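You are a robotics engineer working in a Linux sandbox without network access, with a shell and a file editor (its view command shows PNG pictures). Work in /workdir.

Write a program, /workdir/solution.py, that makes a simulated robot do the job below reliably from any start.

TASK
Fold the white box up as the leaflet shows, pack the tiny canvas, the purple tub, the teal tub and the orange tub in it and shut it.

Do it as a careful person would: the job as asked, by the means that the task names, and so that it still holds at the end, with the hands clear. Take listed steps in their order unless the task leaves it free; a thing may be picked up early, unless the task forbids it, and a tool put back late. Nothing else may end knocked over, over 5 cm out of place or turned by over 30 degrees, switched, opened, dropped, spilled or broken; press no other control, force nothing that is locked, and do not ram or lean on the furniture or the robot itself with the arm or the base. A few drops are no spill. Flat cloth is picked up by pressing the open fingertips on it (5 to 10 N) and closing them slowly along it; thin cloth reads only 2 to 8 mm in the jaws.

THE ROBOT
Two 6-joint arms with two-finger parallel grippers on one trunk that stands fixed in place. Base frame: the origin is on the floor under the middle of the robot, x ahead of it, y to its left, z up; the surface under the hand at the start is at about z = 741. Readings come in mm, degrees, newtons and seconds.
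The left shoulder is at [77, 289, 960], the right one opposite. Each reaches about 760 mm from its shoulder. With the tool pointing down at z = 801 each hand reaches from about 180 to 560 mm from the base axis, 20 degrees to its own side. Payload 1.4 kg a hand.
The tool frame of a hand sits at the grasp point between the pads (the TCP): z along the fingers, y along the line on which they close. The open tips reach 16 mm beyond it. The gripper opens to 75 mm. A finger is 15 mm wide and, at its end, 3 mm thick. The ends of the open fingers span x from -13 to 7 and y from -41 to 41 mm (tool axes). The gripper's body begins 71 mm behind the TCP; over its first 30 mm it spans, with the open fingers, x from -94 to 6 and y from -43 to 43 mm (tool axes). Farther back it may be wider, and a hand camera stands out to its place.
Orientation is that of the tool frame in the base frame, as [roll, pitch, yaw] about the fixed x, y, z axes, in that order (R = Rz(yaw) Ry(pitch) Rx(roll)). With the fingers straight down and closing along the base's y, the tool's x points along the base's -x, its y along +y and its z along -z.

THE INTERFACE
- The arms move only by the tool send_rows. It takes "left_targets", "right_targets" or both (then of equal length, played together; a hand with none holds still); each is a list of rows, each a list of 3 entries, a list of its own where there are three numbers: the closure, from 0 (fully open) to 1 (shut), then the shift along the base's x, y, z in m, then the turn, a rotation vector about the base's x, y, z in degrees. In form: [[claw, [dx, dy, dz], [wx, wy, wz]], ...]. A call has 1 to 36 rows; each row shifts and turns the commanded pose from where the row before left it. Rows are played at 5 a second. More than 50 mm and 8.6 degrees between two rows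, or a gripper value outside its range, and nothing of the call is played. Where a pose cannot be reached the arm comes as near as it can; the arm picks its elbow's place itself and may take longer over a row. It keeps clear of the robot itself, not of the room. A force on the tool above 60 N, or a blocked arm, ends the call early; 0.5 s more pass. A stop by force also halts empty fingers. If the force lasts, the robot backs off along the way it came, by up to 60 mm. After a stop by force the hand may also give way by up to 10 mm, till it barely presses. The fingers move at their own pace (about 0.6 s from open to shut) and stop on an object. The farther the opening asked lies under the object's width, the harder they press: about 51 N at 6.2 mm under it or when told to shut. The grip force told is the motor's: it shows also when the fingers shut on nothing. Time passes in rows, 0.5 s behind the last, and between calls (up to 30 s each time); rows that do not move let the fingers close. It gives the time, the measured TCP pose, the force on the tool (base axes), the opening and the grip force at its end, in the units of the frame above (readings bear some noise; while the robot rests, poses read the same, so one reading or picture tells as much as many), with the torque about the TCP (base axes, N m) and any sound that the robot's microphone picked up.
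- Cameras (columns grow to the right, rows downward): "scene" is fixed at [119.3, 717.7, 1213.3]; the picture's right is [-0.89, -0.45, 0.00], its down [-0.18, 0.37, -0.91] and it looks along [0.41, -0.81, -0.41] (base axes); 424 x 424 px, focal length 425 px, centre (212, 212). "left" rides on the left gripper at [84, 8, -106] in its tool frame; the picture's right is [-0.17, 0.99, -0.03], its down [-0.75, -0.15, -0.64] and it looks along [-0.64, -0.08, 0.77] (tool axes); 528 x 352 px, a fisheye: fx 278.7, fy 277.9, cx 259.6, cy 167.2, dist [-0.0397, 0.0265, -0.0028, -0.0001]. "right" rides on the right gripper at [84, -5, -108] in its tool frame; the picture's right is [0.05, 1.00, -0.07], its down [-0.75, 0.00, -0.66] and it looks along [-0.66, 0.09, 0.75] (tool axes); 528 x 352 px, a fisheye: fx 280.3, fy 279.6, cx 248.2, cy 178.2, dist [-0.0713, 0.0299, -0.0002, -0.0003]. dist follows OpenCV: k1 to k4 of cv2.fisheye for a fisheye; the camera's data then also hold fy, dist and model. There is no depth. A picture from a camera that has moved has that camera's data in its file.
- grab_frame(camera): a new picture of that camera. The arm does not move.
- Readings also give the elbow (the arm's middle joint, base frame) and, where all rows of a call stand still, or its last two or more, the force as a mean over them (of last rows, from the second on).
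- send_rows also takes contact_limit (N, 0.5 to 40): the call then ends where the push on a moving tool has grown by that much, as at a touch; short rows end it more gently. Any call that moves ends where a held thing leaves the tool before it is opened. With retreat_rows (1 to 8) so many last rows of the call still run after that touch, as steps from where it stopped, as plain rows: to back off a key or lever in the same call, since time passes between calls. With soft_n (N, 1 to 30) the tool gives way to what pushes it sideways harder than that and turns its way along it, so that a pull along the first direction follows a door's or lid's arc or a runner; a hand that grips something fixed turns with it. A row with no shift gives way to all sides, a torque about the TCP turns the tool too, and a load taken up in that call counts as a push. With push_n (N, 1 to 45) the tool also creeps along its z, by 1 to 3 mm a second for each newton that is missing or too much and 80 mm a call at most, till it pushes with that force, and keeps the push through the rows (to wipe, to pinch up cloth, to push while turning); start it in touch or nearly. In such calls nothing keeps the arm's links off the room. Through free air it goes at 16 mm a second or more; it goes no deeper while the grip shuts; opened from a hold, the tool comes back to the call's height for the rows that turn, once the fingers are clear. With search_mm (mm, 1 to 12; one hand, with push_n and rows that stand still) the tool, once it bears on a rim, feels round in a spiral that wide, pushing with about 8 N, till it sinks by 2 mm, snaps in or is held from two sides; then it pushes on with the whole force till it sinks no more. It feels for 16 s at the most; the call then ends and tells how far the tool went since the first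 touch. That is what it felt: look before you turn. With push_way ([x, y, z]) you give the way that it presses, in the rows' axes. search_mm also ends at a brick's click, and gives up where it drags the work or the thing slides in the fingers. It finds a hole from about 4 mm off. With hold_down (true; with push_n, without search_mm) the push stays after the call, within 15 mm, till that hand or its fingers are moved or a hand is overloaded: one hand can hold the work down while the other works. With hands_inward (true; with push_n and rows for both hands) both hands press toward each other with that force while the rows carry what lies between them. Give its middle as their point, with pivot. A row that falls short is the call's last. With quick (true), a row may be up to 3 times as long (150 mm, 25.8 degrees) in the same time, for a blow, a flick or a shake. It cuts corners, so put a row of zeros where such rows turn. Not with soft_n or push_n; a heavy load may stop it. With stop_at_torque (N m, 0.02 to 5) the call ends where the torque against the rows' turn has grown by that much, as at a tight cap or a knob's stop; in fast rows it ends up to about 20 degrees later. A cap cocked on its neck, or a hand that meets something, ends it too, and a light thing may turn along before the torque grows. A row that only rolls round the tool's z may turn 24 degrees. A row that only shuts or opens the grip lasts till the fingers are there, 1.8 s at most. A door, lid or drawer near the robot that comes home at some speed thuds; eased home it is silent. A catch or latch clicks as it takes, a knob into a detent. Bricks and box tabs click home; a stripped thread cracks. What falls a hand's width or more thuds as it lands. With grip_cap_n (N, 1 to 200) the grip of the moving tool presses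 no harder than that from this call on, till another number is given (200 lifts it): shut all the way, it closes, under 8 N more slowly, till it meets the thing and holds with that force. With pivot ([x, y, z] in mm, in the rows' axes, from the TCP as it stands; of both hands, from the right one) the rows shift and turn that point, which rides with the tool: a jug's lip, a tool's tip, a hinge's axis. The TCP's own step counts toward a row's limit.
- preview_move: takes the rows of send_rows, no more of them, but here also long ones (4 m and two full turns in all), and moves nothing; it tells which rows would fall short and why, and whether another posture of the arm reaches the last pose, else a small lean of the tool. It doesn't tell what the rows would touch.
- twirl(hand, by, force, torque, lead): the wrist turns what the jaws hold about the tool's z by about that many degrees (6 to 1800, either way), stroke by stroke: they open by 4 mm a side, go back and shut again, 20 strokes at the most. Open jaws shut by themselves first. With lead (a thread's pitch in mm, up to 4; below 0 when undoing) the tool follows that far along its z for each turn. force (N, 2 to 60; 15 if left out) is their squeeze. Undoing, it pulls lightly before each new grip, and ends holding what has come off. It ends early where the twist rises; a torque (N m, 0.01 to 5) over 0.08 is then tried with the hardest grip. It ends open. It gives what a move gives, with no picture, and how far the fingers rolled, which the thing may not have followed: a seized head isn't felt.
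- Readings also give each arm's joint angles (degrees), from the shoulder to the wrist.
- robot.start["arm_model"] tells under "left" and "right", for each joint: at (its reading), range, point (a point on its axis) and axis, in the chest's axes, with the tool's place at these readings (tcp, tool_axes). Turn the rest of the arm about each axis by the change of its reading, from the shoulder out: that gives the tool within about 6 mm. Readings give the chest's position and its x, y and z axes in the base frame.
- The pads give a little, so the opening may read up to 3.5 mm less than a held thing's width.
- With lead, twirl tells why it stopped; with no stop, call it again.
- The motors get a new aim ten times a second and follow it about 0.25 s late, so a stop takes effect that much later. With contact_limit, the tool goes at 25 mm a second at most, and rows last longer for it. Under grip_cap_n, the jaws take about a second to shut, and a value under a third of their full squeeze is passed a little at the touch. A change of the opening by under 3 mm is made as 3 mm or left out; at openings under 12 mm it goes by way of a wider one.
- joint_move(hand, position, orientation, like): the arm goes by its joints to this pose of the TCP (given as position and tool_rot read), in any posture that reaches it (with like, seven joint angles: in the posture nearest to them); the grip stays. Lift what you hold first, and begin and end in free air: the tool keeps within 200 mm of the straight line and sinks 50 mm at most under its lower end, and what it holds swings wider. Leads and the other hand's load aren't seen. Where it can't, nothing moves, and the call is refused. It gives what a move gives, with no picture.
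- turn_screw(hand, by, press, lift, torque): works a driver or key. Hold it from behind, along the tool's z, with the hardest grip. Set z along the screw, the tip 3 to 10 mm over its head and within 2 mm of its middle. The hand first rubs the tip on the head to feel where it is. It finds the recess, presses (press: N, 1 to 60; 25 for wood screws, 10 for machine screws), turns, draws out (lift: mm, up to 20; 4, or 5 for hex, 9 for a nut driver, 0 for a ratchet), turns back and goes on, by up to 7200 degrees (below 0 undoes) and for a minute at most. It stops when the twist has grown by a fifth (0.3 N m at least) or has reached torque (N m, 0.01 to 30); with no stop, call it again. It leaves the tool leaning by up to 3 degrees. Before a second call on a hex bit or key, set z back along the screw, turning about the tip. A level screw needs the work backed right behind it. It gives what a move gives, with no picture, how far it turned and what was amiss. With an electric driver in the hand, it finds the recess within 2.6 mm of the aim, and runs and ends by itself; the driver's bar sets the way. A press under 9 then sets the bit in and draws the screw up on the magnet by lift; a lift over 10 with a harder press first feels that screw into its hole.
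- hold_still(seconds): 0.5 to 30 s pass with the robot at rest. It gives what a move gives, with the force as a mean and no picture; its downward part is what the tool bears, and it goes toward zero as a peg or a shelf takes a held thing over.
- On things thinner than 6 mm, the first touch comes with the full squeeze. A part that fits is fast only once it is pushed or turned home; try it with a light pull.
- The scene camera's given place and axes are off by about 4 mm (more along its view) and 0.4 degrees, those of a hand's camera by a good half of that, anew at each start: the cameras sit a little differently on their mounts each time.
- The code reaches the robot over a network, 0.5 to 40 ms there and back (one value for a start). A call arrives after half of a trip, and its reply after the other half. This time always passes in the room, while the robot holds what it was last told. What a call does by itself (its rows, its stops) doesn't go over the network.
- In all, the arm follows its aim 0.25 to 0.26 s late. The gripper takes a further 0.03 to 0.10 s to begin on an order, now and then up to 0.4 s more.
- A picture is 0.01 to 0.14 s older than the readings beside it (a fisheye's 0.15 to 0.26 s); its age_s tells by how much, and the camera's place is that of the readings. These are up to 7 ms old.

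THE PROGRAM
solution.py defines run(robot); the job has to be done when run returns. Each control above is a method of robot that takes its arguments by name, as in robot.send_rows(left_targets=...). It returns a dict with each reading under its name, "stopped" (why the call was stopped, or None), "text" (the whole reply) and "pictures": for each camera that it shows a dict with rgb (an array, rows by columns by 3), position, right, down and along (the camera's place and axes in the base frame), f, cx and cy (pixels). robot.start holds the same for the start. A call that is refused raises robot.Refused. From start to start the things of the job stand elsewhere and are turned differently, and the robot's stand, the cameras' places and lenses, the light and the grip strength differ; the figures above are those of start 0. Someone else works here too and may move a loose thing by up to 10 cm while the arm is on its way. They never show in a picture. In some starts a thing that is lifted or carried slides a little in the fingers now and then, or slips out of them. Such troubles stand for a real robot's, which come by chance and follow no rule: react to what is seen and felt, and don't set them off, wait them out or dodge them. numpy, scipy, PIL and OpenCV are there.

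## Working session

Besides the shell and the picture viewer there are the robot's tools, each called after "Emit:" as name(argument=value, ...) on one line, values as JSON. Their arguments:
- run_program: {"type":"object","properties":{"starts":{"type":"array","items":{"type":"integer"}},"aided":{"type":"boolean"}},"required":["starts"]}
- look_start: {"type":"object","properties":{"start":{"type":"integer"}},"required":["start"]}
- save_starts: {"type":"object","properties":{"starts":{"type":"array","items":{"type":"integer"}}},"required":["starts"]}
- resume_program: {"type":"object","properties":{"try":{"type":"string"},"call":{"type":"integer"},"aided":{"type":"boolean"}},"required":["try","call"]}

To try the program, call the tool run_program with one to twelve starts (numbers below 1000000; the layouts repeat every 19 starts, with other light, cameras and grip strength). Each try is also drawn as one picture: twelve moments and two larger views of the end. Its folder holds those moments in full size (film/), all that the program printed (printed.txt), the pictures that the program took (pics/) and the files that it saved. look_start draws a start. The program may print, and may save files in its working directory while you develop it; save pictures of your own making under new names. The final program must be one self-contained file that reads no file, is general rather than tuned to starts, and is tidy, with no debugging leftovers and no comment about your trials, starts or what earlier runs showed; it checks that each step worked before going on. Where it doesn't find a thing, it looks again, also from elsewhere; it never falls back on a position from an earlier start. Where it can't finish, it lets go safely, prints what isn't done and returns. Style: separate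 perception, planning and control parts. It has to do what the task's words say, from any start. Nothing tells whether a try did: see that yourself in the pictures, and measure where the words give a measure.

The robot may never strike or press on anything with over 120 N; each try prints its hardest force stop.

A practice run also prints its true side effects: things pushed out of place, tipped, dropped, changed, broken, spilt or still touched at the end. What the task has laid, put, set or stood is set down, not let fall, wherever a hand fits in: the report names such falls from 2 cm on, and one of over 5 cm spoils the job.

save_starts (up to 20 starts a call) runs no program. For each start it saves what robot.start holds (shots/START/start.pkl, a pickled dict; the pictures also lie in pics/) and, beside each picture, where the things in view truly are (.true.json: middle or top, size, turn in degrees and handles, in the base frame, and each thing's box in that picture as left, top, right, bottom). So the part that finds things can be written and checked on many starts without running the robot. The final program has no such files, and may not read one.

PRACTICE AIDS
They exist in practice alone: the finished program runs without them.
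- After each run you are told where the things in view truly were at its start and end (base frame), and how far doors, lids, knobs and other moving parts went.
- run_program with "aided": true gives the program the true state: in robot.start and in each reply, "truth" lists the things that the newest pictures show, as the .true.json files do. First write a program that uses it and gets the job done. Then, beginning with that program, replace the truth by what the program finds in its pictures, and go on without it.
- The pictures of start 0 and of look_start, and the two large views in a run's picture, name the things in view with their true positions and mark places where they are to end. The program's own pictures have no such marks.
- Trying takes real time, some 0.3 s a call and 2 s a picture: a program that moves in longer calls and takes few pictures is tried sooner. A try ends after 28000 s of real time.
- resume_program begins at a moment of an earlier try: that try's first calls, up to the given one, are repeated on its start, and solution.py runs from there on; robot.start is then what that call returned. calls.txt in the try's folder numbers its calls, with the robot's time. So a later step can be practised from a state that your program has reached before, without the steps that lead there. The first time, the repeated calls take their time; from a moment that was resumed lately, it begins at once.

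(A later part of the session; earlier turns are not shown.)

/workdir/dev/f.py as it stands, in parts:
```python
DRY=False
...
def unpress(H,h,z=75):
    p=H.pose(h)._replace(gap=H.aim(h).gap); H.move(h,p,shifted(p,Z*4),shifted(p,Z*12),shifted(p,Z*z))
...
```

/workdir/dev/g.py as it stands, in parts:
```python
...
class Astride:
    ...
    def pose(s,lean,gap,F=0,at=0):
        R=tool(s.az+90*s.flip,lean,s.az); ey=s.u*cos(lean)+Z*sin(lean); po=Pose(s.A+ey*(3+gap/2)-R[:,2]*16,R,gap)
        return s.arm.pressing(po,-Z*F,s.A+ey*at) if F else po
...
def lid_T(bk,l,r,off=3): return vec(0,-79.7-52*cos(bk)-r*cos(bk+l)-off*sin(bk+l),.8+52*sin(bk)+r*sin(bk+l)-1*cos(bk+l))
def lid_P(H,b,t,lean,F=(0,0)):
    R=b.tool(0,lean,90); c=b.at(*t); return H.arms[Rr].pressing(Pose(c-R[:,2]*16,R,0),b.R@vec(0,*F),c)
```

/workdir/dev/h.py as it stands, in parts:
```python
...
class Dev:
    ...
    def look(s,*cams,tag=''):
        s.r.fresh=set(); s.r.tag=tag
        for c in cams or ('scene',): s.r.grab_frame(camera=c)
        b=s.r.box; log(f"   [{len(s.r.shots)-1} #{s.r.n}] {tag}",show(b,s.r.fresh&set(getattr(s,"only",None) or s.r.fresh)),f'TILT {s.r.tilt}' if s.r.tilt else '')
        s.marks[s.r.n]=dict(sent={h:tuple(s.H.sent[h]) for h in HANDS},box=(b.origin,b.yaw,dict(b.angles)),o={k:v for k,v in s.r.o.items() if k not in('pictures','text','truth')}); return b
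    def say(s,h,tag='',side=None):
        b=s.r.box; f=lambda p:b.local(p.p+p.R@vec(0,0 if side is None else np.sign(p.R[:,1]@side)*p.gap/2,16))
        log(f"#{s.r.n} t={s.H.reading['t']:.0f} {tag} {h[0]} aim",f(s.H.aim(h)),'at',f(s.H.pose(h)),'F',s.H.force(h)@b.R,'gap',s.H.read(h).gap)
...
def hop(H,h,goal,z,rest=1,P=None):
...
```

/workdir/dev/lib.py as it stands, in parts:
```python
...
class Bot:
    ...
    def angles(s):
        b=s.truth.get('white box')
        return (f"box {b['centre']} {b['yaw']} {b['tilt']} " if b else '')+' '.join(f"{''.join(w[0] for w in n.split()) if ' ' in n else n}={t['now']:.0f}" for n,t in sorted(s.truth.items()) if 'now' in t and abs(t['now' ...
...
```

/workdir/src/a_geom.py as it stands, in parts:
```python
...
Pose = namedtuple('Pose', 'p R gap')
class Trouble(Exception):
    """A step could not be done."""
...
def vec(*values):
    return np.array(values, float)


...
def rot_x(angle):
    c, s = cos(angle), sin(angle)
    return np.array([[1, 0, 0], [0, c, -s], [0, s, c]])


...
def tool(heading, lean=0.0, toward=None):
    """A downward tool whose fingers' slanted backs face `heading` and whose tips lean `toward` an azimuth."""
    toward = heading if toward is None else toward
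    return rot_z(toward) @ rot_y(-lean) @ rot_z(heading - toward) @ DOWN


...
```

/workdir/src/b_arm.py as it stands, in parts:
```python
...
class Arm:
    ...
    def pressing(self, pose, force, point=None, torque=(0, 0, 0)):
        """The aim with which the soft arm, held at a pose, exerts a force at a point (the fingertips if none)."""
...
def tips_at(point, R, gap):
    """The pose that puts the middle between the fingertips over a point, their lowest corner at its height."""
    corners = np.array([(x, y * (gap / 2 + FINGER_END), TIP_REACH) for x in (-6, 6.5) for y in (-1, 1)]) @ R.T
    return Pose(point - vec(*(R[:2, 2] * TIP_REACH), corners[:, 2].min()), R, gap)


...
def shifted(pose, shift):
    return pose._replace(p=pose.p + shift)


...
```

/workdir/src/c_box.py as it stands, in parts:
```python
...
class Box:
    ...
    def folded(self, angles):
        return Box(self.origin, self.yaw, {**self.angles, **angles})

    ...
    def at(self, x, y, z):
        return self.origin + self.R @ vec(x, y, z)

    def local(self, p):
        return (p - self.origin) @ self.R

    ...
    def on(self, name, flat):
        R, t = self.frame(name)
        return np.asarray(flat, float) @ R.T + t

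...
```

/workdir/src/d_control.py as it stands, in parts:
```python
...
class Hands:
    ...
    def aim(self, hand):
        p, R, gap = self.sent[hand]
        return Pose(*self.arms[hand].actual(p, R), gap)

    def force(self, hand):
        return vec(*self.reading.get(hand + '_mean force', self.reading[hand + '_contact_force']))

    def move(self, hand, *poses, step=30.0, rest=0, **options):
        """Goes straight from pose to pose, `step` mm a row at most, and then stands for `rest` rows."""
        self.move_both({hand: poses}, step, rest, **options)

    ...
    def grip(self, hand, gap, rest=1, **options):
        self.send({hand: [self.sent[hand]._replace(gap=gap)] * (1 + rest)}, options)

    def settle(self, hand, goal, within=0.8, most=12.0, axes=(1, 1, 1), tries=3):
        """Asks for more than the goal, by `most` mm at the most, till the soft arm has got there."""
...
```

Emit:
resume_program(try="044_start11", call=419, aided=true)

```text
start 11: the program ran to its end; ended at 571 s after 34 calls; force stops 0; side effects: kit box right back ear is still touched; kit box lid is still touched; picture: runs/046_start11/film.png
truly, at the start (base frame, mm): white box middle [379.0, 136.0, 748.0], turned -178.0 degrees; tiny canvas middle [520.0, -329.0, 756.0], turned -7.0 degrees; white box inside top [380.0, 135.0, 749.0], turned -178.0 degrees; purple tub middle [561.0, 151.0, 763.0], turned 79.0 degrees; teal tub middle [564.0, -135.0, 763.0], turned 59.0 degrees; orange tub middle [572.0, 44.0, 763.0], turned -57.0 degrees; white box right side middle [267.0, 133.0, 748.0], turned to -0.0 degrees (shut 90.0, open 0.0); white box right back ear middle [271.0, 28.0, 748.0], turned to 0.0 degrees (shut 90.0, open 0.0); white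 box back wall middle [382.0, 30.0, 748.0], turned to -0.0 degrees (shut 90.0, open 0.0); white box right front ear middle [265.0, 239.0, 748.0], turned to -0.0 degrees (shut 90.0, open 0.0); white box front wall middle [376.0, 242.0, 748.0], turned to -0.0 degrees (shut 90.0, open 0.0); white box right lid wing middle [283.0, -78.0, 748.0], turned to 0.0 degrees (shut 90.0, open 0.0); white box lid flap middle [388.0, -170.0, 748.0], turned to 0.0 degrees (shut 90.0, open 0.0); white box wall top middle [376.0, 270.0, 748.0], turned to -0.0 degrees (shut 90.0, open 0.0); white box lid middle [385.0, -72.0, 748.0], turned to 0.0 degrees (shut 90.0, open 0.0); white box left side middle [492.0, 139.0, 748.0], turned to -0.0 degrees (shut 90.0, open 0.0)
truly, at the end (base frame, mm): white box middle [329.0, 239.0, 753.0], turned -166.0 degrees; tiny canvas middle [520.0, -329.0, 756.0], turned -7.0 degrees; white box inside top [330.0, 238.0, 754.0], turned -166.0 degrees; purple tub middle [561.0, 151.0, 763.0], turned 79.0 degrees; teal tub middle [569.0, -139.0, 768.0], turned 88.0 degrees; orange tub middle [572.0, 44.0, 763.0], turned -57.0 degrees; white box right back ear middle [293.0, 145.0, 774.0], turned to 82.9 degrees (shut 90.0, open 0.0); white box lid flap middle [369.0, 85.0, 919.0], turned to 82.3 degrees (shut 90.0, open 0.0); white box back wall middle [355.0, 138.0, 757.0], turned to 22.9 degrees (shut 90.0, open 0.0); white box lid middle [367.0, 90.0, 837.0], turned to 51.7 degrees (shut 90.0, open 0.0); white box right side middle [246.0, 216.0, 779.0], turned to 89.0 degrees (shut 90.0, open 0.0); white box right lid wing middle [282.0, 87.0, 847.0], turned to 88.1 degrees (shut 90.0, open 0.0); white box left back ear middle [406.0, 176.0,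 774.0], turned to 87.3 degrees (shut 90.0, open 0.0); white box left lid wing middle [443.0, 128.0, 847.0], turned to 89.4 degrees (shut 90.0, open 0.0); white box left side middle [413.0, 259.0, 779.0], turned to 89.2 degrees (shut 90.0, open 0.0); white box inner wall middle [311.0, 310.0, 785.0], turned to 91.7 degrees (shut 90.0, open 0.0)
truly, parts that move: white box right side turns from 90 (shut) to 0 (open) degrees: -0 at the start, -0 to 89.2 on the way, 89 at the end; white box right back ear turns from 90 (shut) to 0 (open) degrees: 0 at the start, 0 to 96.2 on the way, 82.9 at the end; white box back wall turns from 90 (shut) to 0 (open) degrees: -0 at the start, -0 to 59.6 on the way, 22.9 at the end; white box right front ear turns from 90 (shut) to 0 (open) degrees: -0 at the start, -0 to 90 on the way, 89.6 at the end; white box front wall turns from 90 (shut) to 0 (open) degrees: -0 at the start, -0 to 90.5 on the way, 89.5 at the end; white box right lid wing turns from 90 (shut) to 0 (open) degrees: 0 at the start, 0 to 88.9 on the way, 88.1 at the end; white box lid flap turns from 90 (shut) to 0 (open) degrees: 0 at the start, 0 to 85.3 on the way, 82.3 at the end; white box wall top turns from 90 (shut) to 0 (open) degrees: -0 at the start, -0 to 89.3 on the way, 87.5 at the end
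```

```bash
cd /workdir/dev && ./l
```

```text
 [0 #420] flap [358 67] 2.2 fbe=87 nbe=90 
[1 #425] lifted [358 64] 2.5 back=10 lid=38 flap=81 fw=90 nw=89 
[3 #430] rest [358 64] 2.7 lid=11 flap=82 fw=90 nw=89 
[5 #435] (5, 25) err [-0.5 3.6 3.9] Fz 1.4 [358 64] 2.7 back=6 lid=25 flap=82 fw=90 nbe=90 nw=89 TILT 1 
[7 #438] (20, 32) err [-0.4 1.9 2.6] Fz -0.3 [358 64] 2.6 back=13 lid=39 flap=82 fw=90 nbe=90 nw=89 TILT 1 
[9 #441] (45, 32) err [0.4 0.7 1.2] Fz -0.8 [358 63] 2.7 back=34 lid=49 flap=82 fw=90 nw=89 TILT 1 
[11 #444] (70, 32) err [-0.6 -0.1 -2] Fz 0.7 [358 64] 2.6 back=51 lid=54 flap=82 fw=90 nw=89 TILT 1 
[13 #447] (88, 33) err [2.6 13.4 -3.4] Fz 11.1 [358 73] 2.9 back=60 lid=58 flap=82 fw=90 nw=89 
[15 #453] (88, 45) err [-3 -3.9 2.6] Fz 1.2 [329 238] 14.5 back=23 lid=52 flap=82 fbe=87 fw=89 nbe=83 nw=88 TILT 4
ERR (Trouble('lost'), [540, 726])
```

```bash
cd /workdir/dev; cat > x1.py <<'E'
START=11; RESUME=(44,419)
def main(d,H):
    d.only=['back','lid','flap','far wing','near wing','far back ear','near back ear']
    b=d.look(tag='flap'); h=Rr; arm=H.arms[h]
    def G(a,gap): return Pose(b.folded({'back':a}).on('flap',(0,-320,.8)),b.R@rot_x(-(a-5)*.8)@tool(0,35,0),gap)
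    o=shifted(G(0,40),Z*35); hop(H,h,o,o.p[2]+30); H.move(h,G(0,40),rest=1); H.grip(h,0,rest=2); H.move(h,*[G(a,0) for a in range(5,61,5)],rest=3); d.look(h,tag='lifted')
    H.move(h,*[G(a,0) for a in (50,40,30,20)]); H.grip(h,40); H.move(h,shifted(H.aim(h),Z*50)); b=d.look(h,'scene',tag='rest'); a0,l0=b.angles['back']+14*DRY,b.angles['lid']
    e=lid_T(a0,l0,152); e[2]=max(6,e[2]-25); st=lid_P(H,b,e+vec(0,-20,0),48); hop(H,h,st,st.p[2]+90); H.move(h,lid_P(H,b,e+vec(0,20,0),48))
    for bk,l,r,lean in ((25,8,122,48),(45,8,118,45),(70,8,118,35),(90,8,118,30)):
        H.move(h,lid_P(H,b,lid_T(bk,l,r),lean,(.7,.3)),step=15,rest=1); d.look(h,tag=f'{bk,l}')
    H.move(h,*[lid_P(H,b,lid_T(bk,5,118),lean) for bk,lean in ((70,35),(45,45),(20,48))],step=15,rest=3); d.look(h,tag='rest')
    shut(d,H)
def shut(d,H):
    b=d.look(); h=Rr; arm=H.arms[h]; bias=np.zeros(3)
    def P(t,lean,gap,F=(0,0)):
        R=b.tool(0,lean,90); c=b.at(*t); return arm.pressing(Pose(c-R@vec(0,gap/2+1.5,16),R,gap),b.R@vec(0,*F),c)
    def go(bk,l,r,lean,gap,F):
        t=lid_T(bk,l,r,2); H.move(h,P(t+bias,lean,gap,F),step=10,rest=1); p=H.pose(h); err=t-b.local(p.p+p.R@vec(0,p.gap/2+1.5,16)); bias[:]=np.clip(bias+.6*err,-8,8)
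        d.look(Rr,L,tag=f'{bk,l} err {err} Fz {H.force(h)[2]}')
        if H.force(h)[2]>25: raise Trouble('jam')
    Q=lambda y,z:tips_at(b.at(0,y,z),b.tool(0,45,-90),0)
    for a in ((40,5,115,48,0,(.5,.3)),(60,8,100,45,30,(1,.3)),(80,10,70,45,60,(1.3,0)),(90,14,52,45,60,(2,-.3)),(91,25,50,45,60,(2,-1))): go(*a)
    H.grip(L,30); H.move(L,shifted(H.aim(L),Z*35)); H.move(L,Q(110,70),Q(84,42))
    for a in ((91,38,50,45,60,(2,-1.5)),(91,52,50,45,60,(1.5,-2)),(91,66,50,35,57,(1,-2))): go(*a)
    H.move(L,Q(110,50),Q(105,76),Q(67,76),step=10,rest=1); H.settle(L,Q(67,76),within=1.5); d.say(L,'tuck'); d.look(Rr,L,tag='tuck')
    go(91,76,50,27,55,(2,-3)); H.move(L,Q(110,80)); go(91,84,50,20,54,(1,-4)); go(91,91,50,15,53,(1,-8))
    H.grip(h,75); unpress(H,h,30); d.look(h,L,tag='30'); H.move(h,shifted(H.aim(h),vec(0,-60,110)),rest=25); d.look(h,L,'scene',tag='rest')
E
./mx f.py g.py x1.py
```

```text
call 424 arm gap -14 body 50 [314.2 137.  788.5] [365.6 -87.5 949.3]
calls
491
```

```bash
cd /workdir/dev; sed -i 's/(a-5)\*.8)/(a-5)*.7)/; s/range(5,61,5)/range(5,56,5)/' x1.py; ./mx f.py g.py x1.py
```

```text
calls
491
```

Emit:
resume_program(try="044_start11", call=419, aided=true)

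```text
start 11: the program ran to its end; ended at 603 s after 73 calls; force stops 0; side effects: kit box front is still touched; kit box inner is still touched; picture: runs/047_start11/film.png
truly, at the start (base frame, mm): white box middle [379.0, 136.0, 748.0], turned -178.0 degrees; tiny canvas middle [520.0, -329.0, 756.0], turned -7.0 degrees; white box inside top [380.0, 135.0, 749.0], turned -178.0 degrees; purple tub middle [561.0, 151.0, 763.0], turned 79.0 degrees; teal tub middle [564.0, -135.0, 763.0], turned 59.0 degrees; orange tub middle [572.0, 44.0, 763.0], turned -57.0 degrees; white box right side middle [267.0, 133.0, 748.0], turned to -0.0 degrees (shut 90.0, open 0.0); white box right back ear middle [271.0, 28.0, 748.0], turned to 0.0 degrees (shut 90.0, open 0.0); white box back wall middle [382.0, 30.0, 748.0], turned to -0.0 degrees (shut 90.0, open 0.0); white box right front ear middle [265.0, 239.0, 748.0], turned to -0.0 degrees (shut 90.0, open 0.0); white box front wall middle [376.0, 242.0, 748.0], turned to -0.0 degrees (shut 90.0, open 0.0); white box right lid wing middle [283.0, -78.0, 748.0], turned to 0.0 degrees (shut 90.0, open 0.0); white box lid flap middle [388.0, -170.0, 748.0], turned to 0.0 degrees (shut 90.0, open 0.0); white box wall top middle [376.0, 270.0, 748.0], turned to -0.0 degrees (shut 90.0, open 0.0); white box lid middle [385.0, -72.0, 748.0], turned to 0.0 degrees (shut 90.0, open 0.0); white box left side middle [492.0, 139.0, 748.0], turned to -0.0 degrees (shut 90.0, open 0.0)
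truly, at the end (base frame, mm): white box middle [396.0, 103.0, 858.0], turned -177.0 degrees; tiny canvas middle [520.0, -329.0, 756.0], turned -7.0 degrees; white box inside top [396.0, 103.0, 860.0], turned -177.0 degrees; purple tub middle [561.0, 151.0, 763.0], turned 79.0 degrees; teal tub middle [569.0, -139.0, 768.0], turned 88.0 degrees; orange tub middle [572.0, 44.0, 763.0], turned -57.0 degrees; white box wall top middle [391.0, 195.0, 841.0], turned to 92.9 degrees (shut 90.0, open 0.0); white box front wall middle [392.0, 179.0, 821.0], turned to 89.5 degrees (shut 90.0, open 0.0); white box inner wall middle [392.0, 175.0, 825.0], turned to 87.6 degrees (shut 90.0, open 0.0); white box right side middle [309.0, 117.0, 877.0], turned to 89.5 degrees (shut 90.0, open 0.0); white box back wall middle [398.0, 46.0, 940.0], turned to 45.4 degrees (shut 90.0, open 0.0); white box right back ear middle [339.0, 63.0, 931.0], turned to 89.9 degrees (shut 90.0, open 0.0); white box left side middle [481.0, 126.0, 878.0], turned to 89.5 degrees (shut 90.0, open 0.0); white box left back ear middle [456.0, 69.0, 932.0], turned to 88.2 degrees (shut 90.0, open 0.0); white box lid middle [397.0, 54.0, 1042.0], turned to 6.4 degrees (shut 90.0, open 0.0); white box right lid wing middle [314.0, 71.0, 1043.0], turned to 88.8 degrees (shut 90.0, open 0.0)
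truly, parts that move: white box right side turns from 90 (shut) to 0 (open) degrees: -0 at the start, -0 to 89.5 on the way, 89.5 at the end; white box right back ear turns from 90 (shut) to 0 (open) degrees: 0 at the start, 0 to 90.3 on the way, 89.9 at the end; white box back wall turns from 90 (shut) to 0 (open) degrees: -0 at the start, -0 to 90.5 on the way, 45.4 at the end; white box right front ear turns from 90 (shut) to 0 (open) degrees: -0 at the start, -0 to 89.8 on the way, 89.6 at the end; white box front wall turns from 90 (shut) to 0 (open) degrees: -0 at the start, -0 to 90.5 on the way, 89.5 at the end; white box right lid wing turns from 90 (shut) to 0 (open) degrees: 0 at the start, 0 to 88.9 on the way, 88.8 at the end; white box lid flap turns from 90 (shut) to 0 (open) degrees: 0 at the start, 0 to 86.3 on the way, 81.9 at the end; white box wall top turns from 90 (shut) to 0 (open) degrees: -0 at the start, -0 to 93.1 on the way, 92.9 at the end
```

```bash
cd /workdir/dev && ./l
```

```text
 [0 #420] flap [358 67] 2.2 fbe=87 nbe=90 
[1 #425] lifted [357 65] 2.0 back=42 lid=15 flap=70 fw=90 nw=89 
[3 #430] rest [358 64] 2.4 back=10 lid=-2 flap=81 fw=90 nw=89 
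[4 #434] (25, 8) [358 64] 2.4 back=30 lid=5 flap=81 fw=90 nw=89 
[5 #436] (45, 8) [358 64] 2.4 back=44 lid=10 flap=81 fw=90 nw=89 TILT 1 
[6 #438] (70, 8) [358 64] 2.4 back=67 lid=11 flap=81 fw=90 nw=89 TILT 1 
[7 #440] (90, 8) [358 65] 2.4 back=87 lid=10 flap=81 fw=90 nw=89 
[8 #442] rest [358 64] 2.4 back=29 flap=81 fw=90 nw=89 
[9 #443] [358 65] 2.3 back=28 flap=81 fw=90 nbe=90 nw=89 
[11 #446] (40, 5) err [0.7 4.1 4.2] Fz -0.2 [358 65] 2.4 back=43 flap=81 fw=90 nbe=90 nw=89 
[13 #449] (60, 8) err [0.6 -0.6 -0.1] Fz -0.1 [358 65] 2.3 back=63 lid=3 flap=81 fw=90 nbe=90 nw=89 
[15 #452] (80, 10) err [-0.3 -2 -0.8] Fz -0.3 [358 65] 2.3 back=83 lid=6 flap=81 fbe=89 fw=90 nbe=90 nw=89 
[17 #455] (90, 14) err [-0.8 -0.2 -0.3] Fz 0.6 [358 65] 2.2 back=90 lid=12 flap=81 fbe=90 fw=90 nbe=90 nw=89 
[19 #458] (91, 25) err [-1.5 0.9 1.8] Fz 0.5 [358 65] 2.7 back=90 lid=23 fbe=90 fw=90 nbe=90 nw=89 
[21 #464] (91, 38) err [1.3 0.8 2.3] Fz 0.6 [398 76] 2.5 back=45 lid=6 fbe=88 nbe=90 nw=89 TILT 44 
[23 #467] (91, 52) err [0.6 2 2.6] Fz 1.1 [398 76] 2.5 back=45 lid=6 fbe=88 nbe=90 nw=89 TILT 44 
[25 #470] (91, 66) err [0.4 0.5 0.8] Fz 0.3 [398 76] 2.5 back=45 lid=6 fbe=88 nbe=90 nw=89 TILT 44
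#472 t=589 tuck l aim [-41.7 55.2 79.9] at [-41.1 57.8 78.5] F [1.2 0.5 -0.4] gap 6.2 
[27 #474] tuck [399 57] 2.5 back=45 lid=6 fbe=88 nbe=90 nw=89 TILT 44 
[29 #477] (91, 76) err [-1.2 2.4 2.5] Fz -0.5 [399 58] 2.5 back=45 lid=6 fbe=88 fw=90 nbe=90 nw=89 TILT 46 
[31 #481] (91, 84) err [-0.6 2.4 2.2] Fz 1.0 [395 103] 2.5 back=45 lid=6 fbe=88 fw=90 nbe=90 nw=89 TILT 44 
[33 #484] (91, 91) err [-1.4 6.9 8.3] Fz 0.0 [395 103] 2.5 back=45 lid=6 fbe=88 nbe=90 nw=89 TILT 44 
[35 #488] 30 [395 103] 2.5 back=45 lid=6 fbe=88 nbe=90 nw=89 TILT 44 
[38 #492] rest [395 103] 2.5 back=45 lid=6 fbe=88 nbe=90 nw=89 TILT 44
```

```bash
cd /workdir && ls && ls dev src && wc -l src/* dev/*.py && cat src/a_geom.py src/b_arm.py
```

```text
__pycache__
dev
pics
runs
shots
solution.py
src
start0
v
dev:
CAL.pkl
cal.pkl
calib0.py
cam.py
coll.py
dry.py
dry2.py
e1.py
e2.py
e3.py
e4.py
e5.py
e6.py
e7.py
f.py
fit0.py
g.py
h.py
k1.py
k2.py
k3.py
kin.py
l
lg
lib.py
mk.sh
model0.py
mx
o.py
off.py
sheet.py
t1.py
t2.py
t3.py
t4.py
t5.py
t6.py
t7.py
t8.py
tb.py
top.py
x1.py
x2.py
x3.py
x_front.py
x_lid.py
z.py

src:
a_geom.py
b_arm.py
c_box.py
d_control.py
    97 src/a_geom.py
   148 src/b_arm.py
    98 src/c_box.py
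    90 src/d_control.py
    17 dev/calib0.py
    21 dev/cam.py
    16 dev/coll.py
    26 dev/dry.py
    23 dev/dry2.py
    13 dev/e1.py
    20 dev/e2.py
    17 dev/e3.py
    46 dev/e4.py
    38 dev/e5.py
    17 dev/e6.py
    17 dev/e7.py
    76 dev/f.py
    50 dev/fit0.py
    93 dev/g.py
   109 dev/h.py
    17 dev/k1.py
    16 dev/k2.py
     7 dev/k3.py
    28 dev/kin.py
   126 dev/lib.py
    16 dev/model0.py
     4 dev/o.py
     6 dev/off.py
    23 dev/sheet.py
    22 dev/t1.py
    11 dev/t2.py
    30 dev/t3.py
    36 dev/t4.py
    13 dev/t5.py
    34 dev/t6.py
    36 dev/t7.py
    36 dev/t8.py
    45 dev/tb.py
    20 dev/top.py
    27 dev/x1.py
    19 dev/x2.py
    27 dev/x3.py
    19 dev/x_front.py
    16 dev/x_lid.py
     6 dev/z.py
  1672 total
"""Folds the white mailer box as its leaflet shows, packs three tubs and a canvas into it and shuts it.

The parts, in order: models (arm, box), control, perception, planning, the job's steps.
Lengths are in mm, angles in degrees, forces in N.
"""
import re
from collections import namedtuple
from itertools import product

import cv2
import numpy as np
from scipy import ndimage
from scipy.optimize import least_squares
from scipy.spatial.transform import Rotation

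HANDS = ('left', 'right')
OTHER = {'left': 'right', 'right': 'left'}
Pose = namedtuple('Pose', 'p R gap')


class Trouble(Exception):
    """A step could not be done."""


# ======================================================================================== geometry

def vec(*values):
    return np.array(values, float)


X, Y, Z = np.eye(3)
DOWN = np.diag([-1.0, 1.0, -1.0])


def sin(angle):
    return np.sin(np.radians(angle))


def cos(angle):
    return np.cos(np.radians(angle))


def atan2(y, x):
    return np.degrees(np.arctan2(y, x))


def wrap(angle, period=360.0):
    return (angle + period / 2) % period - period / 2


def norm(v):
    return np.linalg.norm(v, axis=-1)


def unit(v):
    return v / np.maximum(norm(v), 1e-9)[..., None]


def rot_x(angle):
    c, s = cos(angle), sin(angle)
    return np.array([[1, 0, 0], [0, c, -s], [0, s, c]])


def rot_y(angle):
    c, s = cos(angle), sin(angle)
    return np.array([[c, 0, s], [0, 1, 0], [-s, 0, c]])


def rot_z(angle):
    c, s = cos(angle), sin(angle)
    return np.array([[c, -s, 0], [s, c, 0], [0, 0, 1]])


def rot(turn):
    return cv2.Rodrigues(np.radians(np.asarray(turn, float)))[0]


def turn_of(R):
    return Rotation.from_matrix(R).as_rotvec(degrees=True)


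def tool(heading, lean=0.0, toward=None):
    """A downward tool whose fingers' slanted backs face `heading` and whose tips lean `toward` an azimuth."""
    toward = heading if toward is None else toward
    return rot_z(toward) @ rot_y(-lean) @ rot_z(heading - toward) @ DOWN


def segment_distance(a0, a1, b0, b1):
    u, v, w = a1 - a0, b1 - b0, a0 - b0
    uu, vv, uv = (u * u).sum(-1) + 1e-9, (v * v).sum(-1) + 1e-9, (u * v).sum(-1)
    uw, vw = (u * w).sum(-1), (v * w).sum(-1)
    s = np.clip((uv * vw - uw * vv) / (uu * vv - uv * uv + 1e-9), 0, 1)
    t = np.clip((uv * s + vw) / vv, 0, 1)
    s = np.clip((uv * t - uw) / uu, 0, 1)
    return norm(w + u * s[..., None] - v * t[..., None])


# ======================================================================================= arm model

OPEN = 75.0
TIP_REACH = 16.0
FINGER_END = 3.0


class Arm:
    """Kinematics of one arm, with the errors that lie between its motors' readings and its true pose."""

    UPPER, FORE, DROP = 264.0, vec(245, 0, 60), 74.0
    WRIST_TO_TCP = vec(44, 0, 166.3)
    LIMITS = np.array([[-148, 173], [-88, 118], [22, 175], [-88, 88], [2, 178], [-118, 118]], float)
    STIFFNESS = vec(4.0, 5.0, 3.5, 0.22, 0.21, 0.17)  # N m for each degree that a motor is held off its aim
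    # Errors: six joint offsets, shift and tilt of the base, sag of two wrist joints (degrees per N m),
    # three link lengths, shift and turn of the camera on its bracket.
    ERROR_MEAN = np.r_[0, 0.8, np.zeros(8), -0.9, 0.65, 0.85, np.zeros(9)]
    ERROR_SPREAD = np.r_[.7, 1, 1, 1.5, 1.5, 1.5, 6, 3, 4, .4, .4, .2, .3, 1.5, 1.5, 1.5, 2.5, 2.5, 2.5, .4, .4, .4]
    # Capsules (two ends and a radius) in the frames of the fingers, the tool and the links behind it.
    FINGER = [(0, 1.5, 13, 0, 12, -62, 7), (-12, 3, 0, -45, 12, -45, 7), (0, 20, -68, -90, 20, -68, 12)]
    LINKS = [[(-20, 22, -88, -70, 22, -88, 24), (-20, -22, -88, -70, -22, -88, 24),
              (-44, 0, -100, -44, 0, -170, 36), (-10, 0, -131, 94, 0, -119, 16)],
             [(24, 0, -6, 0, 0, -6, 28)],
             [(71, 0, -3, 65, 0, 28, 34), (50, 0, 40, 0, 0, 74, 36)],
             [(11, 0, -2, -192, 0, 85, 48), (-275, 0, 32, -233, 0, 55, 80)]]

    def __init__(self, hand, chest):
        self.side = 1.0 if hand == 'left' else -1.0
        self.base = vec(*chest) + vec(60, 300 * self.side, 0)
        self.errors = self.ERROR_MEAN.copy()

    def chain(self, q):
        """The TCP, the tool's axes, and each joint's place and axis."""
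        R = rot_z(-self.side * q[0])
        shoulder, pitch_axis = self.base + R[:, 0] * 20, R[:, 1]
        R = R @ rot_y(q[1])
        elbow = shoulder + R[:, 2] * self.UPPER
        R = R @ rot_y(q[2] - 90)
        knuckle = elbow + R @ self.FORE
        R = R @ rot_y(q[3] - 90)
        wrist, tilt_axis = knuckle - R[:, 2] * self.DROP, self.side * R[:, 0]
        R = R @ rot_x(self.side * (q[4] - 90))
        roll_axis = self.side * R[:, 2]
        R = R @ rot_z(self.side * q[5]) @ DOWN
        return (wrist + R @ self.WRIST_TO_TCP, R, np.array([self.base, shoulder, elbow, knuckle, wrist, wrist]),
                np.array([-self.side * Z, pitch_axis, pitch_axis, pitch_axis, tilt_axis, roll_axis]))

    def joints(self, p, R):
        """The joint angles for a pose; beyond the arm's length the elbow comes out past its limit."""
        wrist = p - R @ self.WRIST_TO_TCP - self.base
        azimuth = atan2(wrist[1], wrist[0])
        M = rot_z(-azimuth) @ R @ DOWN
        tilt, pitch, roll = np.degrees(np.arcsin(np.clip(-M[1, 2], -1, 1))), atan2(M[0, 2], M[2, 2]), atan2(M[1, 0], M[1, 1])
        out, up = np.hypot(*wrist[:2]) - 20 + self.DROP * sin(pitch), wrist[2] + self.DROP * cos(pitch)
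        fore = norm(self.FORE)
        bend = np.degrees(np.arccos(np.clip((out ** 2 + up ** 2 - self.UPPER ** 2 - fore ** 2) / (2 * self.UPPER * fore), -1, 1)))
        shoulder = atan2(out, up) - atan2(fore * sin(bend), self.UPPER + fore * cos(bend))
        elbow = bend + atan2(self.FORE[2], self.FORE[0])
        return vec(-self.side * azimuth, shoulder, elbow, pitch - shoulder - elbow + 180, 90 + self.side * tilt, self.side * roll)

    def margin(self, p, R):
        """How many degrees the tightest joint has left at a pose."""
        q = self.joints(p, R)
        return float(np.minimum(q - self.LIMITS[:, 0], self.LIMITS[:, 1] - q).min())

    def azimuth(self, p):
        return atan2(p[1] - self.base[1], p[0] - self.base[0])

    def loaded_joints(self, p, R):
        """The joint angles for a pose, and the torques (N m) that the hand's weight puts on the wrist joints."""
        q = self.joints(p, R)
        _, _, at, axes = self.chain(q)
        masses = [(0.45, (at[3] + at[4]) / 2), (0.4, at[4] + R[:, 2] * 10), (0.7, at[4] + R[:, 2] * 80)]
        levers = [sum(kg * (middle - at[j]) for kg, middle in masses[j - 3:]) for j in (3, 4)]
        return q, 9.81e-3 * vec(*(lever[0] * axis[1] - lever[1] * axis[0] for lever, axis in zip(levers, axes[3:5])))

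    def bent(self, q, torques, errors):
        """Where the tool truly is at these joint readings, for a set of errors."""
        q = q + errors[:6]
        q[3:5] += errors[11:13] * torques
        p, R, at, _ = self.chain(q)
        p = p + errors[13:16] @ unit(np.diff(at[1:5], axis=0))
        tilt = rot_x(errors[9]) @ rot_y(errors[10])
        return self.base + errors[6:9] + tilt @ (p - self.base), tilt @ R

    def actual(self, p, R, aim=None):
        """The true pose for a pose that the motors read; their aim tells what else bends the wrist."""
        q, torques = self.loaded_joints(p, R)
        if aim is not None:
            torques = torques + ((q - self.joints(aim.p, aim.R)) * self.STIFFNESS)[3:5]
        return self.bent(q, torques, self.errors)

    def pressing(self, pose, force, point=None, torque=(0, 0, 0)):
        """The aim with which the soft arm, held at a pose, exerts a force at a point (the fingertips if none)."""
        q = self.joints(*self.nominal(pose.p, pose.R))
        p, R, at, axes = self.chain(q)
        lever = pose.R[:, 2] * TIP_REACH if point is None else point - pose.p
        torques = (axes * (np.cross(p + lever - at, force) / 1000 + torque)).sum(1)
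        bent_p, bent_R, _, _ = self.chain(q + torques * (1 / self.STIFFNESS + np.r_[0, 0, 0, self.errors[11:13], 0]))
        return Pose(pose.p + bent_p - p, bent_R @ R.T @ pose.R, pose.gap)

    def nominal(self, p, R, rounds=3):
        """The pose to ask of the motors for a true pose."""
        asked_p, asked_R = p, R
        for _ in range(rounds):
            if self.margin(asked_p, asked_R) < -6:
                break
            true_p, true_R = self.actual(asked_p, asked_R)
            asked_p, asked_R = asked_p + p - true_p, R @ true_R.T @ asked_R
        return asked_p, asked_R

    def capsules(self, pose):
        """The arm's bulk at a pose: first both fingers (six capsules), then the gripper and the links."""
        p, R, gap = pose
        _, _, at, axes = self.chain(self.joints(p, R))
        ahead, fore = self.side * axes[4], unit(at[3] - at[2])
        frames = [(R, p + R[:, 1] * gap / 2), (R * [1, -1, 1], p - R[:, 1] * gap / 2), (R, p),
                  (np.c_[ahead, np.cross(ahead, R[:, 2]), -R[:, 2]], at[4]),
                  (np.c_[ahead, axes[3], unit(at[3] - at[4])], at[4]),
                  (np.c_[fore, axes[3], np.cross(fore, axes[3])], at[3])]
        parts = [np.array(part, float) for part in [self.FINGER, self.FINGER] + self.LINKS]
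        return np.vstack([np.c_[c[:, :3] @ M.T + o, c[:, 3:6] @ M.T + o, c[:, 6]] for c, (M, o) in zip(parts, frames)])

    def own_bulk(self, pose):
        """The arm's capsules as the robot reckons them when it keeps clear of itself."""
        return self.capsules(Pose(*self.nominal(pose.p, pose.R, 1), pose.gap))


def tips_at(point, R, gap):
    """The pose that puts the middle between the fingertips over a point, their lowest corner at its height."""
    corners = np.array([(x, y * (gap / 2 + FINGER_END), TIP_REACH) for x in (-6, 6.5) for y in (-1, 1)]) @ R.T
    return Pose(point - vec(*(R[:2, 2] * TIP_REACH), corners[:, 2].min()), R, gap)


def pad_at(point, R, gap, side):
    """The pose that puts the end of one pad at a point: the pad that lies toward `side` from the other."""
    return Pose(point - R @ vec(0, np.sign(R[:, 1] @ side) * gap / 2, TIP_REACH), R, gap)


def shifted(pose, shift):
    return pose._replace(p=pose.p + shift)


def turned(pose, pivot, turn):
    M = rot(turn)
    return Pose(pivot + M @ (pose.p - pivot), M @ pose.R, pose.gap)
```

```bash
cd /workdir && cat src/c_box.py src/d_control.py
```

```text
# ======================================================================================= box model

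CARD = 1.6
Panel = namedtuple('Panel', 'parent pivot outward outline')


def cut_blank():
    """The panels of the flat blank. Origin: the floor's middle; +y: toward the front wall; +x: the far side."""
    def across(*half):
        return list(half) + [(-x, y) for x, y in reversed(half)]

    table = {
        'floor': (None, (0, 0), (0, 1), across((86, -79.7), (86, 79.7))),
        'front': ('floor', (0, 79.7), (0, 1), across((86, 79.7), (86, 131.7))),
        'top': ('front', (0, 131.7), (0, 1), across((83.4, 131.7), (83.4, 136.3))),
        'inner': ('top', (0, 136.3), (0, 1), across((83.4, 136.3), (81, 186), (66, 186), (64, 188), (31, 188), (29, 186))),
        'back': ('floor', (0, -79.7), (0, -1), across((86, -131.7), (86, -79.7))),
        'lid': ('back', (0, -131.7), (0, -1), across((82.7, -283.8), (82.7, -131.7))),
        'flap': ('lid', (0, -283.8), (0, -1), across((67.2, -329), (78.8, -283.8))),
    }
    for name, s in (('far', 1), ('near', -1)):
        for part, parent, pivot, outward, outline in (
                ('side', 'floor', (86, 0), (1, 0), [(86, -77), (138, -77), (138, 77), (86, 77)]),
                ('front ear', name + ' side', (112, 77), (0, 1),
                 [(88.3, 77), (136.8, 77), (136.8, 117), (126.3, 136.2), (88.3, 136.2)]),
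                ('back ear', name + ' side', (112, -77), (0, -1),
                 [(88.3, -132.6), (127, -132.6), (136.8, -114.3), (136.8, -77), (88.3, -77)]),
                ('wing', 'lid', (82.7, -208), (1, 0),
                 [(82.7, -279.8), (128, -262.3), (128, -185.5), (120, -168.5), (110, -152.7), (95, -139.2), (82.7, -135)])):
            table[f'{name} {part}'] = (parent, (s * pivot[0], pivot[1]), (s * outward[0], outward[1]),
                                       [(s * x, y) for x, y in outline[::s]])
    return {name: Panel(parent, vec(*pivot, CARD / 2), vec(*outward, 0), np.array([(x, y, CARD / 2) for x, y in outline]))
            for name, (parent, pivot, outward, outline) in table.items()}


PANELS = cut_blank()


def sprinkle(outline, spacing=10.0):
    """Points on and inside a panel's outline."""
    rim = [a + (b - a) * t for a, b in zip(outline, np.roll(outline, -1, 0))
           for t in np.linspace(0, 1, int(norm(b - a) / spacing * 2) + 1, endpoint=False)]
    (x0, y0, z), (x1, y1, _) = outline.min(0), outline.max(0)
    contour = outline[:, :2].astype(np.float32)
    inside = [(x, y, z) for x in np.arange(x0, x1, spacing) for y in np.arange(y0, y1, spacing)
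              if cv2.pointPolygonTest(contour, (float(x), float(y)), False) > 0]
    return np.array(rim + inside)


PANEL_POINTS = {name: sprinkle(panel.outline) for name, panel in PANELS.items()}


class Box:
    """Where the box lies and how far each of its creases is folded (0 flat, 90 as in the shut box)."""

    def __init__(self, origin, yaw, angles=None):
        self.origin, self.yaw = vec(*origin), float(yaw)
        self.angles = {**dict.fromkeys(PANELS, 0.0), **(angles or {})}
        self.R = rot_z(self.yaw)

    def folded(self, angles):
        return Box(self.origin, self.yaw, {**self.angles, **angles})

    def moved(self, origin, yaw):
        return Box(origin, yaw, self.angles)

    def at(self, x, y, z):
        return self.origin + self.R @ vec(x, y, z)

    def local(self, p):
        return (p - self.origin) @ self.R

    def tool(self, heading, lean=0.0, toward=None):
        return self.R @ tool(heading, lean, toward)

    def frame(self, name):
        """The rotation and shift that carry a panel from the flat blank's coordinates to where it is."""
        panel = PANELS[name]
        if panel.parent is None:
            return self.R, self.origin
        R, t = self.frame(panel.parent)
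        M = rot(vec(panel.outward[1], -panel.outward[0], 0) * self.angles[name])
        return R @ M, t + R @ (panel.pivot - M @ panel.pivot)

    def on(self, name, flat):
        R, t = self.frame(name)
        return np.asarray(flat, float) @ R.T + t

    def hinge(self, name):
        """A point on a panel's crease, and the axis about which it folds."""
        panel = PANELS[name]
        R, t = self.frame(panel.parent)
        return R @ panel.pivot + t, R @ np.cross(panel.outward, Z)

    def points(self, names=PANELS):
        return np.vstack([self.on(name, PANEL_POINTS[name]) for name in names])


# ========================================================================================= control

def between(start, goal, step, turn=8.0):
    """Poses on the straight way from one pose to another, the first left out."""
    w = turn_of(goal.R @ start.R.T)
    count = int(max(norm(goal.p - start.p) / step, norm(w) / turn)) + 1
    return [Pose(start.p + (goal.p - start.p) * k / count, rot(w * k / count) @ start.R, goal.gap) for k in range(1, count + 1)]


class Hands:
    """Moves the two hands through true poses and keeps the newest readings."""

    def __init__(self, robot):
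        self.robot, self.reading = robot, robot.start
        self.arms = {hand: Arm(hand, robot.start['chest position']) for hand in HANDS}
        self.sent = {hand: self.read(hand) for hand in HANDS}

    def read(self, hand):
        """The pose as the motors tell it."""
        R = Rotation.from_euler('xyz', self.reading[hand + '_tool_rot'], degrees=True).as_matrix()
        return Pose(vec(*self.reading[hand + '_position']), R, self.reading[hand + '_finger_gap'])

    def pose(self, hand):
        p, R, gap = self.read(hand)
        return Pose(*self.arms[hand].actual(p, R, self.sent[hand]), gap)

    def aim(self, hand):
        p, R, gap = self.sent[hand]
        return Pose(*self.arms[hand].actual(p, R), gap)

    def force(self, hand):
        return vec(*self.reading.get(hand + '_mean force', self.reading[hand + '_contact_force']))

    def move(self, hand, *poses, step=30.0, rest=0, **options):
        """Goes straight from pose to pose, `step` mm a row at most, and then stands for `rest` rows."""
        self.move_both({hand: poses}, step, rest, **options)

    def move_both(self, ways, step=30.0, rest=0, **options):
        self.play({hand: self.motor_poses(hand, poses, step) for hand, poses in ways.items()}, rest, options)

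    def play(self, rows, rest, options):
        count = max(len(poses) for poses in rows.values()) + rest
        rows = {hand: poses + poses[-1:] * (count - len(poses)) for hand, poses in rows.items()}
        for first in range(0, count, 36):
            self.send({hand: poses[first:first + 36] for hand, poses in rows.items()}, options)

    def grip(self, hand, gap, rest=1, **options):
        self.send({hand: [self.sent[hand]._replace(gap=gap)] * (1 + rest)}, options)

    def settle(self, hand, goal, within=0.8, most=12.0, axes=(1, 1, 1), tries=3):
        """Asks for more than the goal, by `most` mm at the most, till the soft arm has got there."""
        for _ in range(tries):
            miss = (goal.p - self.pose(hand).p) * axes
            if norm(miss) < within:
                break
            aim = self.aim(hand)
            extra = (aim.p + miss - goal.p) * axes
            self.move(hand, shifted(aim, miss - extra * max(0.0, 1 - most / max(norm(extra), 1e-6))), rest=1)

    def motor_poses(self, hand, poses, step):
        arm, last, asked = self.arms[hand], self.aim(hand), [self.sent[hand]]
        for goal in poses:
            for pose in between(last, goal, step):
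                p, R = arm.nominal(pose.p, pose.R)
                if arm.margin(p, R) < 0.3:
                    raise Trouble(f'the {hand} hand cannot reach {np.round(pose.p)}')
                asked += between(asked[-1], Pose(p, R, pose.gap), 49.0, 8.5)
            last = goal
        return asked[1:]

    def send(self, poses, options):
        targets = {}
        for hand, way in poses.items():
            targets[hand + '_targets'] = [
                [float(np.clip(1 - b.gap / OPEN, 0, 1)), ((b.p - a.p) / 1000).tolist(), turn_of(b.R @ a.R.T).tolist()]
                for a, b in zip([self.sent[hand]] + way, way)]
        try:
            self.reading = self.robot.send_rows(**targets, **options)
        except self.robot.Refused as refusal:
            raise Trouble(f'a move was refused: {refusal}')
        short = self.reading['stopped'] or ('out of reach' in self.reading['text'] and 'out of reach')
        ways = {**{hand: [self.sent[hand]] * len(way) for hand in HANDS}, **poses}
        self.sent = {hand: self.read(hand)._replace(gap=way[-1].gap) if short else way[-1] for hand, way in ways.items()}
        if short and 'left the tool' in short:
            # Card that gives way between the fingers reads like a lost load; whoever carries a thing checks the gap.
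            row = re.search(r'row (\d+)', self.reading['text'])
            done = min(int(row.group(1)) if row else 1, len(way) - 1)
            self.play({hand: between(self.sent[hand], way[done], 49.0, 8.5) + way[done + 1:] for hand, way in ways.items()}, 0, options)
        elif short:
            raise Trouble(f'a move ended early: {short}')
```

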